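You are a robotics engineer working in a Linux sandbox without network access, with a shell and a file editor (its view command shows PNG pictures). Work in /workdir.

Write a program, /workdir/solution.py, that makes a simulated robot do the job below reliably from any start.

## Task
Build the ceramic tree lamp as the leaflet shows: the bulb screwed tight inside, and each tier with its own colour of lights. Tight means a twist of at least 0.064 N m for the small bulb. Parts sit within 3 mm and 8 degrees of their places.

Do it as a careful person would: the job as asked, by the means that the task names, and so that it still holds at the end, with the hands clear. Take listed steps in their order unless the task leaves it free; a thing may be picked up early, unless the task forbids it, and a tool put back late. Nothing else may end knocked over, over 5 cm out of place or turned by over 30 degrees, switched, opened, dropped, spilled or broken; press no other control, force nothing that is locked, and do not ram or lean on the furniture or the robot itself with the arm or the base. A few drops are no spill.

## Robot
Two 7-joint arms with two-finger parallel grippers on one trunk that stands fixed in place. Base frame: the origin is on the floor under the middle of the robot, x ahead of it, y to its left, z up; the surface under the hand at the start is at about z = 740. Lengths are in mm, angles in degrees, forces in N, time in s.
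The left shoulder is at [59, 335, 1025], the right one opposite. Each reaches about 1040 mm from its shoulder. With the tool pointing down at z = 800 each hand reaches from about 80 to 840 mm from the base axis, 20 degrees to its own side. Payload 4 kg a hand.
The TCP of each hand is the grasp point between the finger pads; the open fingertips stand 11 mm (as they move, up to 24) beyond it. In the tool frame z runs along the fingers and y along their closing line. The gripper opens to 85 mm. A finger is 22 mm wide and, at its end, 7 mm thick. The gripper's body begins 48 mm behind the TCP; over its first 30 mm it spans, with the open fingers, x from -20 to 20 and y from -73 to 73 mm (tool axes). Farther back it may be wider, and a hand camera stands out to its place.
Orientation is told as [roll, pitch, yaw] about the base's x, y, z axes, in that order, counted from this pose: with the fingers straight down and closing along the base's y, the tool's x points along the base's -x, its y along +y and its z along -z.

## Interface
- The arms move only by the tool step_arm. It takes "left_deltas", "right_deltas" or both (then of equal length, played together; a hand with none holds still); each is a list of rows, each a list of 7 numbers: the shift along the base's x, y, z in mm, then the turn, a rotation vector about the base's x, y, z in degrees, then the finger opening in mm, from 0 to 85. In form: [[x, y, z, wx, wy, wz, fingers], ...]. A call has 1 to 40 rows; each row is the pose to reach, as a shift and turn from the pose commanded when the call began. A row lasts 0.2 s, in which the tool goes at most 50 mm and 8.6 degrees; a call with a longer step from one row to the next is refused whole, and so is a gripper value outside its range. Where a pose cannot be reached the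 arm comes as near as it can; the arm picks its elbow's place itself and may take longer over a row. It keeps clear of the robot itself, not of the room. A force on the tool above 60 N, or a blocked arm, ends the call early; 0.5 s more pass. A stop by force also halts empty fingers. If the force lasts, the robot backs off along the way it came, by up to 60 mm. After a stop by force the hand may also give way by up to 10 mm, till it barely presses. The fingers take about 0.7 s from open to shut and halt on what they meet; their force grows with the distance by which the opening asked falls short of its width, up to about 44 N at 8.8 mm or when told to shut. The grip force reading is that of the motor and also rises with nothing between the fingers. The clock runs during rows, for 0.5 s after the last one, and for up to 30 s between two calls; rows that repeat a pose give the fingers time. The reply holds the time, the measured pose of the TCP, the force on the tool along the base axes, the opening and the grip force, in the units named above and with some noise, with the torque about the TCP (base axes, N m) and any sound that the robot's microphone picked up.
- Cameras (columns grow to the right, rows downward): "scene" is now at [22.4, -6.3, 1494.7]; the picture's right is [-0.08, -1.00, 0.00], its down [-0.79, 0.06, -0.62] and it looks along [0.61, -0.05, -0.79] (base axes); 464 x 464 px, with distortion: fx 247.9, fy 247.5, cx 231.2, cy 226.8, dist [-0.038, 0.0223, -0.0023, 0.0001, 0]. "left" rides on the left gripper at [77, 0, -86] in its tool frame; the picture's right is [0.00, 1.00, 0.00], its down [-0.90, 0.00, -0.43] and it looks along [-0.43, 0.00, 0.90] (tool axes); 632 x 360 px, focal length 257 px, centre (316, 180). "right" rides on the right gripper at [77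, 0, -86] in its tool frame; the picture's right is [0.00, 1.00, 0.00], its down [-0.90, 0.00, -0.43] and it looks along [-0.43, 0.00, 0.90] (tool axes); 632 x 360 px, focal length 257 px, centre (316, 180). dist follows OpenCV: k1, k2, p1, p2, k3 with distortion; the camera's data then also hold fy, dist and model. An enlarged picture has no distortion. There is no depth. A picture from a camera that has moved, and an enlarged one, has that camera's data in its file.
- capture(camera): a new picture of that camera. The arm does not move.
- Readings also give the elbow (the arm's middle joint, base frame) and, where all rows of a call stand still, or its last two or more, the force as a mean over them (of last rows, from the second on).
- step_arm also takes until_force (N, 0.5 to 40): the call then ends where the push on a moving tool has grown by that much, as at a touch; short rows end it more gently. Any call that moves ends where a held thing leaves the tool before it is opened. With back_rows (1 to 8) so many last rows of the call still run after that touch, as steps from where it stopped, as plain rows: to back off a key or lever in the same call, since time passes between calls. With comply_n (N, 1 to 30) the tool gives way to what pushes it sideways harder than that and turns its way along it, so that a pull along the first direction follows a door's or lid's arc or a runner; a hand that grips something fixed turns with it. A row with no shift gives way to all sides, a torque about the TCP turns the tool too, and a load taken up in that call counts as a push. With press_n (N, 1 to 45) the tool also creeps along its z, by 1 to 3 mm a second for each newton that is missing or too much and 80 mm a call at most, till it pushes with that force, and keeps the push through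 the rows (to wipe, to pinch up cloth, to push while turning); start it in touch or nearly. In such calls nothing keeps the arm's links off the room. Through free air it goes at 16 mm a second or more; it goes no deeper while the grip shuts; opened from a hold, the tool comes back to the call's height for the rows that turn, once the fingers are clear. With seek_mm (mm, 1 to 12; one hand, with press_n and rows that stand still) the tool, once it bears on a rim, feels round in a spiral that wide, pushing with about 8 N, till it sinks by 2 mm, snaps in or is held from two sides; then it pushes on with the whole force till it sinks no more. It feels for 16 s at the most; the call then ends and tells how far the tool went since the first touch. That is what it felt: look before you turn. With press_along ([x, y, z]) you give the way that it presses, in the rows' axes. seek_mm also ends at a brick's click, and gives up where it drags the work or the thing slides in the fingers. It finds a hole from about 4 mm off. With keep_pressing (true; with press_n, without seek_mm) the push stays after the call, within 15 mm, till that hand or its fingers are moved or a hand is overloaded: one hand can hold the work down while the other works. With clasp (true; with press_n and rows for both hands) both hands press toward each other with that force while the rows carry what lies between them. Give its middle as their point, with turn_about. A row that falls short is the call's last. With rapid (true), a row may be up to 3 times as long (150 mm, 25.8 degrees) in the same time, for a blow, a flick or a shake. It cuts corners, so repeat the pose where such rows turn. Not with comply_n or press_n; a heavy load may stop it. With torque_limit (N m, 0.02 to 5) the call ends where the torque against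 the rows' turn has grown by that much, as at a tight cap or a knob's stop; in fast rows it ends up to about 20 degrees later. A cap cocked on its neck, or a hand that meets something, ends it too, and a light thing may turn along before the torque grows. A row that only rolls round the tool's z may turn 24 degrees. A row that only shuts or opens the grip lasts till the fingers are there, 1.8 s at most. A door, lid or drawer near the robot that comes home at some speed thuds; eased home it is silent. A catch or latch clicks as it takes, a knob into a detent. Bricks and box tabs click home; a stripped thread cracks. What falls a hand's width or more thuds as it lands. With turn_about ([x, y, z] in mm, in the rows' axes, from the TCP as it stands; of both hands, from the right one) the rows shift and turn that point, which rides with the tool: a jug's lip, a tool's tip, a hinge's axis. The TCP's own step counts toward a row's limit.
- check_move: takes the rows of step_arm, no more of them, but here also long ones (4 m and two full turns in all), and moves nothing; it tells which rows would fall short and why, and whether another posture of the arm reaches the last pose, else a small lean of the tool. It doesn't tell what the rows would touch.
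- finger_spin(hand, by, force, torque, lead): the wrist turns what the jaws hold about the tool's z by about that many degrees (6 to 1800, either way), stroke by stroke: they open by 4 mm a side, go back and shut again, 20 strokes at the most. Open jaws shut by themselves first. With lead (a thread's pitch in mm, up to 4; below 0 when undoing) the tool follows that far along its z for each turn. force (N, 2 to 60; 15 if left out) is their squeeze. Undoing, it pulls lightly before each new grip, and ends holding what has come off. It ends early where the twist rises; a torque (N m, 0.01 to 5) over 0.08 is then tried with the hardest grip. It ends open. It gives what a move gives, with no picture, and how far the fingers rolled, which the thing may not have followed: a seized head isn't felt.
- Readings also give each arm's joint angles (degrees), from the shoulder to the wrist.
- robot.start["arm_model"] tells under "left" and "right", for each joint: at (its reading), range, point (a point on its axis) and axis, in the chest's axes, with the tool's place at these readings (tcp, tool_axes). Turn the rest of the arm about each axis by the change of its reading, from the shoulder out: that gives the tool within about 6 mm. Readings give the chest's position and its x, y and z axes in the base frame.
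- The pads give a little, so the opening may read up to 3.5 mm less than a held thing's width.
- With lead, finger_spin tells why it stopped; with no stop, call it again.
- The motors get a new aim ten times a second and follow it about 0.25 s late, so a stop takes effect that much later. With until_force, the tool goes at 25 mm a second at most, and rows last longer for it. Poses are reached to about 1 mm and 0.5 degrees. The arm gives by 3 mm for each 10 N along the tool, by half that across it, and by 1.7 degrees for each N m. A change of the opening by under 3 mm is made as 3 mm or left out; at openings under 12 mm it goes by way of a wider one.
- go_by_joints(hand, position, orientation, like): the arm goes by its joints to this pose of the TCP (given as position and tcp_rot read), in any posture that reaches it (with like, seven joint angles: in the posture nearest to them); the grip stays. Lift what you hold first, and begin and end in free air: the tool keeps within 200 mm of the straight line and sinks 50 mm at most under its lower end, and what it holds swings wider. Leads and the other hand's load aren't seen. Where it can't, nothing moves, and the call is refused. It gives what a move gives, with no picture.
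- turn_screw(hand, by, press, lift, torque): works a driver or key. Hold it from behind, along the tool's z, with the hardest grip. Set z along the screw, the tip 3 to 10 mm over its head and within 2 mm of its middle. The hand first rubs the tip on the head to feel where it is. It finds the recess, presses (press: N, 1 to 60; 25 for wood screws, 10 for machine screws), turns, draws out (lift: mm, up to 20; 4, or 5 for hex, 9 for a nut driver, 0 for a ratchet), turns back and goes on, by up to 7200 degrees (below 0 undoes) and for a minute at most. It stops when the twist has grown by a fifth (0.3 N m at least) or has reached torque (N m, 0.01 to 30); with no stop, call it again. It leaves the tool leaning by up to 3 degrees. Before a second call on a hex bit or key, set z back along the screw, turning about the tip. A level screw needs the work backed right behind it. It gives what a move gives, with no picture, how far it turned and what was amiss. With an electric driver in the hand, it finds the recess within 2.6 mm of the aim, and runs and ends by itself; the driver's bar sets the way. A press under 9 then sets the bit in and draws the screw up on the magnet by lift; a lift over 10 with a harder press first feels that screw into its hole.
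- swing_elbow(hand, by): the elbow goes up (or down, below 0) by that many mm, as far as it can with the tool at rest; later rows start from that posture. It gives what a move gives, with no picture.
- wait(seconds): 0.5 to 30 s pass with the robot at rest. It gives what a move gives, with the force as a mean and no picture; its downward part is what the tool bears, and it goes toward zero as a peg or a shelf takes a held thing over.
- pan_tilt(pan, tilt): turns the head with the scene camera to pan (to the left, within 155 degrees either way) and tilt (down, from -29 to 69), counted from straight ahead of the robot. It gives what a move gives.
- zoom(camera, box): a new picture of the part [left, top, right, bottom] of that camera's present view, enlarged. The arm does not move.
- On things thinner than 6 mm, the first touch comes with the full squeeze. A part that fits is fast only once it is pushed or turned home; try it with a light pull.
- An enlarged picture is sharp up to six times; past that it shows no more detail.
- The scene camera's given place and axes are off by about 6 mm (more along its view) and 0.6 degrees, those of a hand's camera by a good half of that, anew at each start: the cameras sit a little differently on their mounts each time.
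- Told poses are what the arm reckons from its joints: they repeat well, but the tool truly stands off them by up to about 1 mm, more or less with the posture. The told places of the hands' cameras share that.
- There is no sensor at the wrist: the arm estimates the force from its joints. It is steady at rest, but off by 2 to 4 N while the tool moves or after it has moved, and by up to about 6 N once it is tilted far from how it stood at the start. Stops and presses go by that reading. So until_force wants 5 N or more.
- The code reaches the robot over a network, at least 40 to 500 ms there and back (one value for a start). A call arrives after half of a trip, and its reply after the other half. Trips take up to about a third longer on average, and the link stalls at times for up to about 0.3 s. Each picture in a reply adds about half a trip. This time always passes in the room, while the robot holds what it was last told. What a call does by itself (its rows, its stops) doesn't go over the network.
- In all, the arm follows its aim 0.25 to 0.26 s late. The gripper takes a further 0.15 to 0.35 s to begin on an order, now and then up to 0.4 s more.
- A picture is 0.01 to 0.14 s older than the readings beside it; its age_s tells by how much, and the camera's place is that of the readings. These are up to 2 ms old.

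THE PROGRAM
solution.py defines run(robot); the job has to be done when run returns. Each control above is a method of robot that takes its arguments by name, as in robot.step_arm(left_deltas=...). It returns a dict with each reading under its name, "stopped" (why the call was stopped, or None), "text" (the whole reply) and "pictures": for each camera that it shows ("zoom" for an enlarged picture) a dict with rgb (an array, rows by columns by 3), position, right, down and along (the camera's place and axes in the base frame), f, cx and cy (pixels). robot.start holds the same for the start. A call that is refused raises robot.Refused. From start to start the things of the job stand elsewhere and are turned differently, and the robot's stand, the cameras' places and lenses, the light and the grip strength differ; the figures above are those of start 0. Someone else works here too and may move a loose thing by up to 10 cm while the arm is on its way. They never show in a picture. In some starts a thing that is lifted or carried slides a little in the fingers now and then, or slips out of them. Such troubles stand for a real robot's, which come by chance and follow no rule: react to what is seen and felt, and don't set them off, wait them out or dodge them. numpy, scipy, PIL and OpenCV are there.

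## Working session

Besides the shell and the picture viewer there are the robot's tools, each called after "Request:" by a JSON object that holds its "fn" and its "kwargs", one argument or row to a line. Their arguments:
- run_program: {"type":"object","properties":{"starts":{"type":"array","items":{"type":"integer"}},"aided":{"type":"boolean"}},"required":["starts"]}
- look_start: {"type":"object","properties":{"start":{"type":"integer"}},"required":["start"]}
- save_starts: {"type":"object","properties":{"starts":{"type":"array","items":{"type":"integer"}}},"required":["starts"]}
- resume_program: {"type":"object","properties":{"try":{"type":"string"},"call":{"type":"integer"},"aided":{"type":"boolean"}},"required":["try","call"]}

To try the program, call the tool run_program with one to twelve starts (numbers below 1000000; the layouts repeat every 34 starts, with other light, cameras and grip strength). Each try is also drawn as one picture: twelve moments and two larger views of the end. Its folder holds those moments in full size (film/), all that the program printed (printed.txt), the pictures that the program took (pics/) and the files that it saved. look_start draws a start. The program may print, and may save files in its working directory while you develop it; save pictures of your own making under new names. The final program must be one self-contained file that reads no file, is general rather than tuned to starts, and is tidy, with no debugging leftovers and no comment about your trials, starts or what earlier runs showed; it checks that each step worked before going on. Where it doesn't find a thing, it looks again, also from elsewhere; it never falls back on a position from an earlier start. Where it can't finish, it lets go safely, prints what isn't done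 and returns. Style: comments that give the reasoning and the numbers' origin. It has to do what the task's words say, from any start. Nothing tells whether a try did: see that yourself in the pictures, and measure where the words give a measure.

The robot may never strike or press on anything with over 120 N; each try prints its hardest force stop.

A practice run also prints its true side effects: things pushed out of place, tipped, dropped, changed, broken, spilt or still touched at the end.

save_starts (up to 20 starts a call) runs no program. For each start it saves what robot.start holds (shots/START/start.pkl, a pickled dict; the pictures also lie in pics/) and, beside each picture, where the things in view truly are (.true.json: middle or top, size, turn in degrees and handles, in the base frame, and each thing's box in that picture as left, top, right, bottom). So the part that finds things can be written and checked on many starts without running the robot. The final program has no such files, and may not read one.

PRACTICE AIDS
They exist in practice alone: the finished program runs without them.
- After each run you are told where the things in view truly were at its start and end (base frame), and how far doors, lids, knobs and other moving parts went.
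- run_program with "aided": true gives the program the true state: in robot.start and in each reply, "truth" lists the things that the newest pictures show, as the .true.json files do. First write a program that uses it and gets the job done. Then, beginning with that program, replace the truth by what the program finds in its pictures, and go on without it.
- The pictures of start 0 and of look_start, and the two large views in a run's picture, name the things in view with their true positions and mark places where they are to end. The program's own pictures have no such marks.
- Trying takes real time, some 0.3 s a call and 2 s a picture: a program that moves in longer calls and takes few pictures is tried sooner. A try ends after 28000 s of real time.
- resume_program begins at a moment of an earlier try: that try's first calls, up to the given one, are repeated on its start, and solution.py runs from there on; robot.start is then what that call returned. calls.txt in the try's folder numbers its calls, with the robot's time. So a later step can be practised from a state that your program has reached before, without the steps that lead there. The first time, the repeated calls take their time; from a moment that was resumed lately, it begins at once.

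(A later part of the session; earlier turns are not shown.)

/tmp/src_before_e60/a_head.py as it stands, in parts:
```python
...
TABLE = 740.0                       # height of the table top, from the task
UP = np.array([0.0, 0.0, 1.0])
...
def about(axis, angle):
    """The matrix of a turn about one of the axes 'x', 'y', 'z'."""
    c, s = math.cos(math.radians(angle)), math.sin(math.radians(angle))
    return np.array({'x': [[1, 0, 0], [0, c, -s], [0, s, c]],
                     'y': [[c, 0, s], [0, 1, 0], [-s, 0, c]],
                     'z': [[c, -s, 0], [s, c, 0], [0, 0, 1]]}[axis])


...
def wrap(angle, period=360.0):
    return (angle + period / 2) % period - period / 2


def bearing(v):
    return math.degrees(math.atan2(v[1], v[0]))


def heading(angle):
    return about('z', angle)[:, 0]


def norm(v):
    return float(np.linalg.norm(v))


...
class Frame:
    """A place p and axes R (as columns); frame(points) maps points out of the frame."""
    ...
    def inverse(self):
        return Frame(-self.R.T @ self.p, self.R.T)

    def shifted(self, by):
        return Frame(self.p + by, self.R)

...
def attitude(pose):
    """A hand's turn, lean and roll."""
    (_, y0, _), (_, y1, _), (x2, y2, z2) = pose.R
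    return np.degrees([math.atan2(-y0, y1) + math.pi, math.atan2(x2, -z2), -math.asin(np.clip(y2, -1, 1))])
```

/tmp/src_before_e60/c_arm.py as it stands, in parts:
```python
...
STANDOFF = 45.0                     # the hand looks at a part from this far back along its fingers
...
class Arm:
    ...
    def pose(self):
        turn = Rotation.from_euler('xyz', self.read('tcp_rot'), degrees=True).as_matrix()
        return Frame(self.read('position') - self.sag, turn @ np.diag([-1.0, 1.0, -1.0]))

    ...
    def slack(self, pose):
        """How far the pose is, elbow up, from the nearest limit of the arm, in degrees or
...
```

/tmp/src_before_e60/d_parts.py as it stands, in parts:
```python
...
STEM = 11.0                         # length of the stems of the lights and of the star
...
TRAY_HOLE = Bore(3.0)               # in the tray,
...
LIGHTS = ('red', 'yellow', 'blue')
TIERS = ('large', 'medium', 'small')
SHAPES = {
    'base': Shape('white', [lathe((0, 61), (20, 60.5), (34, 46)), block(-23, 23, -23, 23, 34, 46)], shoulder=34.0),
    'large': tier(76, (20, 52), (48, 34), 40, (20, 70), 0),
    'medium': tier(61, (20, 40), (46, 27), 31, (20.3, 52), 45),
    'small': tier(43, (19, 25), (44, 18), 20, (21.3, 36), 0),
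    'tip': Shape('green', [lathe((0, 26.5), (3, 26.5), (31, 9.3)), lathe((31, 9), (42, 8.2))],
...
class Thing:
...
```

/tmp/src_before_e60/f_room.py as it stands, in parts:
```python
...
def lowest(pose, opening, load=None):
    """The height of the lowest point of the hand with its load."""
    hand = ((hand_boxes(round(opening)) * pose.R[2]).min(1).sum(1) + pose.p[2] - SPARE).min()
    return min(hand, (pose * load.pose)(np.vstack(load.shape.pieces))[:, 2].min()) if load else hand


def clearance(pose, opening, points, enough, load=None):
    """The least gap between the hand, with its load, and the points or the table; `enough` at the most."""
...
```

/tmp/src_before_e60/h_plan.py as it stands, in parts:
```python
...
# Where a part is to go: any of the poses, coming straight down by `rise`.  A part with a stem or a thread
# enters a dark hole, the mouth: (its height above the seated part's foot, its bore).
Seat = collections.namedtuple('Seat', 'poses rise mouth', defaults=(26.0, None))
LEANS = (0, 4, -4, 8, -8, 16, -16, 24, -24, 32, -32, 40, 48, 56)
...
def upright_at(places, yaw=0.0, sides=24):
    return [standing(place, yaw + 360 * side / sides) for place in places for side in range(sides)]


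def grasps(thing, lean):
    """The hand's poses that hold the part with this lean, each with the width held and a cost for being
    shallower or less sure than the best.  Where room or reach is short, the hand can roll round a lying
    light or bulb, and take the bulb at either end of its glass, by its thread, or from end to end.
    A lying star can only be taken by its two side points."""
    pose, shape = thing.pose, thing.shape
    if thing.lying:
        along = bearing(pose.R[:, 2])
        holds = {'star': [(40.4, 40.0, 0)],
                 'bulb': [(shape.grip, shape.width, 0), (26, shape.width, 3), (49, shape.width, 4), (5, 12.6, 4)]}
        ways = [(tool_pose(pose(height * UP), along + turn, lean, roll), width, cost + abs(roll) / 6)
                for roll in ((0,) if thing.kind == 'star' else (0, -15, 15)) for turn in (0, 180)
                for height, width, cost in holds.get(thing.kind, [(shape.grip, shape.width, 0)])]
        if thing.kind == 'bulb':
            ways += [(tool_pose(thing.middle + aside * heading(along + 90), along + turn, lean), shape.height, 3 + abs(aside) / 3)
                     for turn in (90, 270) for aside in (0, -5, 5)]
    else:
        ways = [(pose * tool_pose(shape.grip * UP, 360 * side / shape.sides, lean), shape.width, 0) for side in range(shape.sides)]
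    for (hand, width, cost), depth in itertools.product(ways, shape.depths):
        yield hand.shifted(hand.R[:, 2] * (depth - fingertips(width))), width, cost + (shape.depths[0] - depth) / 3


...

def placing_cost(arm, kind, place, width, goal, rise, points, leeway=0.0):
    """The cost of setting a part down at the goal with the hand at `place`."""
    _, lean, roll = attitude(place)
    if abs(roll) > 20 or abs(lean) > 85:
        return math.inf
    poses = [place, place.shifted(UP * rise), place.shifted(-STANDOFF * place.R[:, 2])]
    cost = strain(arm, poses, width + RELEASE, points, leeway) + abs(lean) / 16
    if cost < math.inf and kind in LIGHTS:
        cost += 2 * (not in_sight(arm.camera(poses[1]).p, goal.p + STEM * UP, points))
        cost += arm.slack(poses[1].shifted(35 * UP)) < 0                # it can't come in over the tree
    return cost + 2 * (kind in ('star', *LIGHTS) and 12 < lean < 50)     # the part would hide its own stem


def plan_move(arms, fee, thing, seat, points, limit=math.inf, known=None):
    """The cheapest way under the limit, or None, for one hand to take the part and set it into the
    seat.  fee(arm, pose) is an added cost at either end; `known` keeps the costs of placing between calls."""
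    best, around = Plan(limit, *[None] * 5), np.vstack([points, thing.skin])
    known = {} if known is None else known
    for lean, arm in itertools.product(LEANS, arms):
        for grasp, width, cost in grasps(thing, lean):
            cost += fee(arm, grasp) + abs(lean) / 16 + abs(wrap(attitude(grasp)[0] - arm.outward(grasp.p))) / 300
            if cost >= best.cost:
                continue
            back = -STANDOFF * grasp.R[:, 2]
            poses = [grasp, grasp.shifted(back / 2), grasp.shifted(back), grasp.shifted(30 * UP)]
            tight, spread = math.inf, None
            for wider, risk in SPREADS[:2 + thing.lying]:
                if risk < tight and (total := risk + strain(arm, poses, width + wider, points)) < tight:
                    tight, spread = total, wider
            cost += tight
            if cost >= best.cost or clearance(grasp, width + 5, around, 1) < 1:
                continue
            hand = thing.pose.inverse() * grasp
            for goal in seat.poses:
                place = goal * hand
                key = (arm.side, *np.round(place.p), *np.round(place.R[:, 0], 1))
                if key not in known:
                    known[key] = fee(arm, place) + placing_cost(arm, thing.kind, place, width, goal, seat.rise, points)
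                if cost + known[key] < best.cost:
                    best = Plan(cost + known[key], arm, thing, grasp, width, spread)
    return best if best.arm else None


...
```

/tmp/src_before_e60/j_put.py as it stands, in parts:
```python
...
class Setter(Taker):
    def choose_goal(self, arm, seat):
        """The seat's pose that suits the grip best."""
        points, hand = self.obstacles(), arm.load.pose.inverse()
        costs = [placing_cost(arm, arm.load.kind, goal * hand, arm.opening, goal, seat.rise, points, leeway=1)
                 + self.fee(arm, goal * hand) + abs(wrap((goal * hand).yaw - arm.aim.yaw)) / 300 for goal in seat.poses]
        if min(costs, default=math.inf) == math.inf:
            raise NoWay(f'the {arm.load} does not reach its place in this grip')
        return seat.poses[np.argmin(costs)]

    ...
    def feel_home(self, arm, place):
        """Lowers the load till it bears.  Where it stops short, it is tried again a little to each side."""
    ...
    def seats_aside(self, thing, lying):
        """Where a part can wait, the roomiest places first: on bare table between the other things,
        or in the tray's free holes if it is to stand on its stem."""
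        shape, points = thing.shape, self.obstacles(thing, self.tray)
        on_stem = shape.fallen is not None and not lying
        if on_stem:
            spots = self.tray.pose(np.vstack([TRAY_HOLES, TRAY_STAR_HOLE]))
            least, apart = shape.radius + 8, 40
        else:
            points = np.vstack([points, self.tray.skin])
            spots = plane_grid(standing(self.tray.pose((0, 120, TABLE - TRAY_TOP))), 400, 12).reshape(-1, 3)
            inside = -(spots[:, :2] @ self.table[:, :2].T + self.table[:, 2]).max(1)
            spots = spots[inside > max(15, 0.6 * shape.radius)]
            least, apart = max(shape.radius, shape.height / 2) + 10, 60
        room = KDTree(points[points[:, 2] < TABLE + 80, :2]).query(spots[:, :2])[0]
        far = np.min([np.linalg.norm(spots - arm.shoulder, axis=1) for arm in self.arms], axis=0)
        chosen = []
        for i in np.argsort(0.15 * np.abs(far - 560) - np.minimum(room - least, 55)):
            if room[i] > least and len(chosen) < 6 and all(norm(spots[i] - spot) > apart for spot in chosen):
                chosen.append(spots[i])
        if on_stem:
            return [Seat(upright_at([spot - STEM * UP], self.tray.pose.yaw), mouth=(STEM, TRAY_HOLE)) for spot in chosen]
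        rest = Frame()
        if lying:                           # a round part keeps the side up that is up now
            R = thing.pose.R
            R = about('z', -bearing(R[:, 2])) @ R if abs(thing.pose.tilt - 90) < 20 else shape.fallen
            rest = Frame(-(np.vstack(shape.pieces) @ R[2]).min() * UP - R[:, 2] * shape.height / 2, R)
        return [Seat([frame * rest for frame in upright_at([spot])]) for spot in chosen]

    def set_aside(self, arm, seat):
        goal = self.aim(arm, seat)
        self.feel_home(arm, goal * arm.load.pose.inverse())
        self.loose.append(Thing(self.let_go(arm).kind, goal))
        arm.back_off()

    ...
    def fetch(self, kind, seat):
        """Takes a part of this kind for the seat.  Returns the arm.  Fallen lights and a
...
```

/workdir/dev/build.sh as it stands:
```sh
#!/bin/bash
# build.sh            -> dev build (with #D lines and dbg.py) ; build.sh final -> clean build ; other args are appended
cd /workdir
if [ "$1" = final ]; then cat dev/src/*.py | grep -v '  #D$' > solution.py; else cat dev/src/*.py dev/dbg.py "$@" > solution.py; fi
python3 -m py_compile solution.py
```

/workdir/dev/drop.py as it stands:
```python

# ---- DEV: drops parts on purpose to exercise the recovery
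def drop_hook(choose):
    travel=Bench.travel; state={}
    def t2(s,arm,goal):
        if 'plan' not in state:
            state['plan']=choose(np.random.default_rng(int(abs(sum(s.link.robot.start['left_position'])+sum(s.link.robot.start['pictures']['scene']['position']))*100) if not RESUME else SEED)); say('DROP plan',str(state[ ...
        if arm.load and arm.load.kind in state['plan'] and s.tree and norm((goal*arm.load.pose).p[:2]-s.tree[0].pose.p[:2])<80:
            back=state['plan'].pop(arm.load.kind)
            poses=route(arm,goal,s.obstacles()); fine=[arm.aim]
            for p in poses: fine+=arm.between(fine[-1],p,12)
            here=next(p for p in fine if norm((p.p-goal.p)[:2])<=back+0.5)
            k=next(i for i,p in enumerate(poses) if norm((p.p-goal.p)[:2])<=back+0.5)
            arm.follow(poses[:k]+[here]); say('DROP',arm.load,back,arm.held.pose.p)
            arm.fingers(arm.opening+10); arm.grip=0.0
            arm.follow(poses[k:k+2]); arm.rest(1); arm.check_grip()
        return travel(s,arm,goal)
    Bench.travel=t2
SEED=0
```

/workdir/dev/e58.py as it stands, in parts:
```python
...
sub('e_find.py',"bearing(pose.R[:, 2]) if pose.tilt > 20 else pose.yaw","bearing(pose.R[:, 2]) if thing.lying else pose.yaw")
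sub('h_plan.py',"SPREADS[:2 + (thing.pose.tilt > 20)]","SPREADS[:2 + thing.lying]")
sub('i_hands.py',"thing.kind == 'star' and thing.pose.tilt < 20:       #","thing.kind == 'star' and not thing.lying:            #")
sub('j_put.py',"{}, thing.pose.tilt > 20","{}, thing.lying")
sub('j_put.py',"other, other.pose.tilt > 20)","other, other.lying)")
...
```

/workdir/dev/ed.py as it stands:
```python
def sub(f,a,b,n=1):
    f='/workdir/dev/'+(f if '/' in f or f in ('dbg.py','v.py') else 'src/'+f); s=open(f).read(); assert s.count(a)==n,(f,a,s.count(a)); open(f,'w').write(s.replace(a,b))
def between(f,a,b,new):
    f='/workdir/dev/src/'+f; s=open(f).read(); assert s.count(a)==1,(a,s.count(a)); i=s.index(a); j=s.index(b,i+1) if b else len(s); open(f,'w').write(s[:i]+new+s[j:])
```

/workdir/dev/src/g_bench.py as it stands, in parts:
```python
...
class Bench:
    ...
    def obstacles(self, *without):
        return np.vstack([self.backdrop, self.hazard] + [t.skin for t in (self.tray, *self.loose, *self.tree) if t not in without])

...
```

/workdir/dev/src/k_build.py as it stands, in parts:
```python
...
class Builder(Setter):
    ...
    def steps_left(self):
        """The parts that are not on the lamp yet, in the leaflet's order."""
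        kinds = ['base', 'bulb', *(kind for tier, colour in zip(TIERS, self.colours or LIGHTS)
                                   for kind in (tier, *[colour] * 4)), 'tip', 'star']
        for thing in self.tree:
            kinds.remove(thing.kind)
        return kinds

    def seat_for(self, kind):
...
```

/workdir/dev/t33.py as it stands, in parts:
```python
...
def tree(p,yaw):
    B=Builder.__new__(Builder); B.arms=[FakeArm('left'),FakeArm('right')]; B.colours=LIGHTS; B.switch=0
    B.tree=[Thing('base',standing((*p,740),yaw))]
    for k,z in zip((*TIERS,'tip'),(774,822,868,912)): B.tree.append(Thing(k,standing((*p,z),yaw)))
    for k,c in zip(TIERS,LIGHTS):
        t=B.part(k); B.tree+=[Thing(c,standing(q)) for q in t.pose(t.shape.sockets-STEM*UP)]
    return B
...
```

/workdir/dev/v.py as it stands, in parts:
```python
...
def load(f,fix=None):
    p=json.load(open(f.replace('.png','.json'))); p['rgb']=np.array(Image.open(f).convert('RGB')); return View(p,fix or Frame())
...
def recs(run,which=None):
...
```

```bash
cd /workdir/dev; cat > e62.py <<'EOF'
from ed import *
sub('h_plan.py', """# enters a dark hole, the mouth: (its height above the seated part's foot, its bore).
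Seat = collections.namedtuple('Seat', 'poses rise mouth', defaults=(26.0, None))""",
"""# enters a dark hole, the mouth: (its height above the seated part's foot, its bore).  It may be let go `short` of the seat.
Seat = collections.namedtuple('Seat', 'poses rise mouth short', defaults=(26.0, None, 0.0))""")
sub('h_plan.py', "def placing_cost(arm, kind, place, width, goal, rise, points, leeway=0.0):", "def placing_cost(arm, kind, place, width, goal, seat, points, leeway=0.0):")
sub('h_plan.py', "    poses = [place, place.shifted(UP * rise), place.shifted(-STANDOFF * place.R[:, 2])]",
"    end = place.shifted(seat.short * UP)\n    poses = [end, place.shifted(seat.rise * UP), end.shifted(-STANDOFF * place.R[:, 2])]")
sub('h_plan.py', "goal, seat.rise, points)", "goal, seat, points)")
sub('j_put.py', "goal, seat.rise, points, leeway=1)", "goal, seat, points, leeway=1)")
sub('j_put.py', """        if on_stem:
            return [Seat(upright_at([spot - STEM * UP], self.tray.pose.yaw), mouth=(STEM, TRAY_HOLE)) for spot in chosen]""",
"""        if on_stem:                         # the fingers of a leaning hand meet the tray a little before the part does
            return [Seat(upright_at([spot - STEM * UP], self.tray.pose.yaw), mouth=(STEM, TRAY_HOLE), short=4.0) for spot in chosen]""")
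sub('j_put.py', """        self.feel_home(arm, goal * arm.load.pose.inverse())
        self.loose""", """        self.feel_home(arm, goal.shifted(seat.short * UP) * arm.load.pose.inverse())
        self.loose""")
EOF
python3 e62.py; cat > t70.py <<'EOF'
from v import *
import time
def fake(B,log):
    def take(plan):
        log.append(f'take {plan.thing.kind} {plan.arm.side[0]} {plan.cost:.1f} {np.round(attitude(plan.grasp)[1:])} +{plan.spread}'); B.loose.remove(plan.thing); B.cur=plan
    def set_aside(arm,seat):
        hand=B.cur.thing.pose.inverse()*B.cur.grasp; pts=B.obstacles()
        g=min(seat.poses,key=lambda g:placing_cost(arm,B.cur.thing.kind,g*hand,B.cur.width,g,seat,pts)); log.append(f'set l{attitude(g*hand)[1]:.0f}'); B.loose.append(Thing(B.cur.thing.kind,g))
    B.take,B.set_aside=take,set_aside
def lastrec(run,tagn):
    D=pickle.load(open(f'/workdir/runs/{run}/recs.pkl','rb'))['recs']
    return [d['n'] for d in D if d['tag']=='placed'][tagn]
if __name__=='__main__':
  rng=np.random.default_rng(int(sys.argv[1])); kind=sys.argv[2] if len(sys.argv)>2 else None
  runs=sorted(glob.glob('/workdir/runs/029_start*'))+sorted(glob.glob('/workdir/runs/028_start*'))
  for i in range(14):
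    run=runs[rng.integers(len(runs))].split('/')[-1]
    try: n=lastrec(run,int(rng.choice([2,6,10])) if not kind else -1)
    except IndexError: continue
    B=next(recs(run,[n])).B
    for a in B.arms: a.load=None
    if kind: B.tree=[t for t in B.tree if t.kind!='star']; B.loose=[t for t in B.loose if t.kind!='star']
    k=kind or B.steps_left()[0]
    if k not in LIGHTS and not kind: continue
    B.loose=[t for t in B.loose if t.kind!=k]
    while 1:
        p=B.tree[0].pose.p+rng.uniform(90,260)*heading(rng.uniform(0,360))+6.6*UP
        t=Thing(k,Frame(p,about('z',rng.uniform(0,360))@SHAPES[k].fallen))
        if np.all(B.table[:,:2]@p[:2]+B.table[:,2]<0) and cdist(t.skin,B.obstacles()).min()>3 and np.any(abs(B.tray.pose.inverse()(p)[:2])>(200,60)): break
    B.loose.append(t); log=[]; fake(B,log); t0=time.time()
    try: B.fetch(k,B.seat_for(k)); ok='OK'
    except Trouble as e: ok='FAIL'
    print(ok,run,n,p.round(),round(bearing(t.pose.R[:,2])),'gap',round(cdist(t.skin,np.vstack([x.skin for x in B.tree+[B.tray]]+[B.backdrop])).min()),log,round(time.time()-t0),flush=True)
EOF
(timeout 550 python3 t70.py 1 > /tmp/a1.txt &  timeout 550 python3 t70.py 2 > /tmp/a2.txt; wait); cat /tmp/a1.txt /tmp/a2.txt | grep -v -e "^stopover" -e "^make room" | cut -c1-260
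```

```text
OK 029_start373 76 [ 518. -132.  747.] -170 gap 68 ['take yellow l 11.9 [-24.  -0.] +16.0', 'set l66', 'take yellow r 1.7 [ 4. -0.] +16.0'] 93
OK 028_start364 115 [699.   1. 747.] -86 gap 22 ['take blue r 3.4 [ 4. -0.] +16.0', 'set l4', 'take blue r 11.1 [-24.  -0.] +16.0', 'set l66', 'take blue r 2.0 [ 0. -0.] +16.0'] 19
OK 029_start341 109 [ 582. -216.  747.] 173 gap 15 ['take blue l 12.1 [-24.  -0.] +16.0', 'set l66', 'take blue r 4.0 [ 4. -0.] +16.0'] 76
OK 028_start361 105 [ 770. -235.  747.] 6 gap 49 ['take blue r 3.6 [ 4. -0.] +16.0', 'set l4', 'take blue r 10.7 [-24.  -0.] +16.0', 'set l66', 'take blue r 1.8 [ 0. -0.] +16.0'] 16
FAIL 029_start368 42 [905. -23. 747.] 10 gap 16 [] 1
FAIL 028_start364 82 [ 590. -229.  747.] 127 gap 29 [] 5
OK 029_start362 71 [541. 141. 747.] 3 gap 60 ['take yellow l 3.0 [ 0. -0.] +16.0', 'set l0', 'take yellow l 2.2 [ 0. -0.] +16.0', 'set l0', 'take yellow r 11.2 [-24.  -0.] +16.0', 'set l66', 'take yellow l 1.7 [-4. -0.] +16.0'] 48
OK 028_start360 72 [764.  81. 747.] -151 gap 57 ['take yellow l 11.7 [-24.  -0.] +16.0', 'set l66', 'take yellow r 1.8 [ 4. -0.] +16.0'] 91
OK 029_start362 104 [606. 260. 747.] 52 gap 11 ['take blue l 17.4 [16. -0.] +5.0', 'set l16', 'take blue l 2.3 [ 0. -0.] +16.0', 'set l-0', 'take blue r 11.5 [-16.  -0.] +16.0', 'set l74', 'take blue l 3.1 [ 0. -0.] +16.0'] 56
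FAIL 029_start371 104 [683. -88. 747.] 50 gap 16 [] 4
OK 028_start364 115 [802.  55. 747.] -6 gap 87 ['take blue l 11.0 [24. -0.] +16.0', 'set l24', 'take blue r 11.2 [-24.  -0.] +16.0', 'set l66', 'take blue r 2.0 [ 0. -0.] +16.0'] 18
OK 029_start370 108 [ 466. -297.  747.] -171 gap 47 ['take blue l 12.1 [-24.  -0.] +16.0', 'set l66', 'take blue r 1.6 [ 0. -0.] +16.0'] 80
OK 029_start373 119 [787. 115. 747.] -45 gap 114 ['take blue l 7.9 [-16.  -0.] +16.0', 'set l-16', 'take blue r 10.5 [-16.  -0.] +16.0', 'set l74', 'take blue r 2.9 [ 4. -0.] +16.0'] 20
OK 028_start364 47 [ 709. -280.  747.] -147 gap 30 ['take red r 11.5 [-24.  -0.] +16.0', 'set l66', 'take red r 1.2 [ 0. -0.] +16.0'] 58
OK 029_start370 75 [684. -13. 747.] -160 gap 6 ['take yellow l 12.8 [-24.  -0.] +16.0', 'set l66', 'take yellow r 1.2 [ 0. -0.] +16.0'] 75
FAIL 028_start357 38 [ 838. -102.  747.] 66 gap 23 [] 1
FAIL 029_start371 71 [ 739. -157.  747.] -107 gap 21 [] 3
FAIL 029_start372 111 [ 785. -110.  747.] -166 gap 33 [] 3
OK 028_start347 107 [ 823. -360.  747.] 121 gap 6 ['take blue r 13.4 [16. -0.] +16.0', 'set l16', 'take blue r 11.6 [-24.  -0.] +16.0', 'set l66', 'take blue r 1.7 [ 0. -0.] +16.0'] 84
OK 029_start372 78 [ 469. -325.  747.] 96 gap 46 ['take yellow r 12.1 [-16.  -0.] +16.0', 'set l74', 'take yellow r 1.2 [ 0. -0.] +16.0'] 71
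OK 029_start370 39 [ 653. -102.  747.] 37 gap 50 ['take red r 2.2 [ 0. -0.] +16.0', 'set l0', 'take red l 11.8 [-24.  -0.] +16.0', 'set l66', 'take red r 1.2 [ 0. -0.] +16.0'] 79
FAIL 029_start349 39 [ 650. -191.  747.] -144 gap 28 [] 3
OK 028_start347 74 [ 495. -358.  747.] 42 gap 27 ['take yellow r 12.1 [-16.  -0.] +16.0', 'set l74', 'take yellow r 1.2 [ 0. -0.] +16.0'] 70
OK 029_start351 75 [503. 522. 747.] 68 gap 148 ['take yellow l 2.3 [ 0. -0.] +16.0', 'set l0', 'take yellow r 11.5 [-16.  -0.] +16.0', 'set l74', 'take yellow l 1.7 [-4. -0.] +16.0'] 37
```

```bash
cd /workdir/dev; cat > e63.py <<'EOF'
from ed import *
sub('h_plan.py', """        if thing.kind == 'bulb':
            ways +=""", """        if thing.kind != 'star':
            ways +=""")
sub('h_plan.py', """the hand can roll round a lying
    light or bulb, and take the bulb at either end of its glass, by its thread, or from end to end.
    A lying star""", """the hand can roll round a lying
    light or bulb or take it from end to end, and take the bulb at either end of its glass or by its thread.
    A lying star""")
EOF
python3 e63.py; cat > t71.py <<'EOF'
from t70 import *
for run,n,p,way in [('029_start368',42,(905,-23),10),('028_start364',82,(590,-229),127),('029_start371',104,(683,-88),50),('028_start357',38,(838,-102),66),('029_start371',71,(739,-157),-107),('029_start372',111,(785,-110),-166),('029_start349',39,(650,-191),-144)]:
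    B=next(recs(run,[n])).B
    for a in B.arms: a.load=None
    k=B.steps_left()[0]; B.loose=[t for t in B.loose if t.kind!=k]
    t=Thing(k,Frame((*p,746.6),about('z',way+180)@SHAPES[k].fallen)); B.loose.append(t)
    d=t.middle-B.tree[0].pose.p
    pts=B.obstacles(t); around=np.vstack([pts,t.skin]); ok=[]
    for lean in LEANS:
      for arm in B.arms:
        for g,w,c in grasps(t,lean):
            back=-STANDOFF*g.R[:,2]; poses=[g,g.shifted(back/2),g.shifted(back),g.shifted(30*UP)]
            if min(arm.slack(x) for x in poses)>-2 and lowest(g,w+5)>TABLE+.7:
                ok.append((round(min(clearance(x,w+5,pts,6) for x in poses),1),lean,w,[round(clearance(x,w+5,pts,6),1) for x in poses]))
    print(run,'from axis',round(norm(d[:2])),'rel',round(wrap(way-bearing(d))),'leaflet',round(cdist([t.middle],B.backdrop).min()),sorted(ok)[-1:])
EOF
python3 t71.py | sed 's/np.float64//g'
```

```text
029_start368 from axis 264 rel -4 leaflet 25 []
028_start364 from axis 98 rel -93 leaflet 172 [((4.7), -4, (37.0), [(4.7), 6, 6, 6])]
029_start371 from axis 155 rel -24 leaflet 245 [((5.2), 0, (37.0), [(5.2), 6, 6, 6])]
028_start357 from axis 202 rel 73 leaflet 32 [((2.1), 24, (37.0), [(2.1), 6, 6, 6])]
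029_start371 from axis 94 rel -138 leaflet 146 [((-6.0), 32, (37.0), [(-6.0), (-6.0), (-6.0), (-6.0)])]
029_start372 from axis 110 rel 154 leaflet 165 [((-0.6), 32, (37.0), [(-0.6), 6, 6, (5.2)])]
029_start349 from axis 97 rel -73 leaflet 94 [((3.1), 16, (37.0), [(3.1), 6, 6, 6])]
```

```bash
cd /workdir/dev; cat > drop2.py <<'EOF'
def plan2(r):
    p={str(r.choice(TIERS)):int(r.choice([12,20,30,45,80,999])),str(r.choice(LIGHTS)):int(r.choice([6,20,60,999]))}
    p[str(r.choice(['bulb','tip','star']))]=int(r.choice([0,10,999]))
    return p
drop_hook(plan2)
EOF
./build.sh dev/drop.py dev/drop2.py
```

```text
(no output)
```

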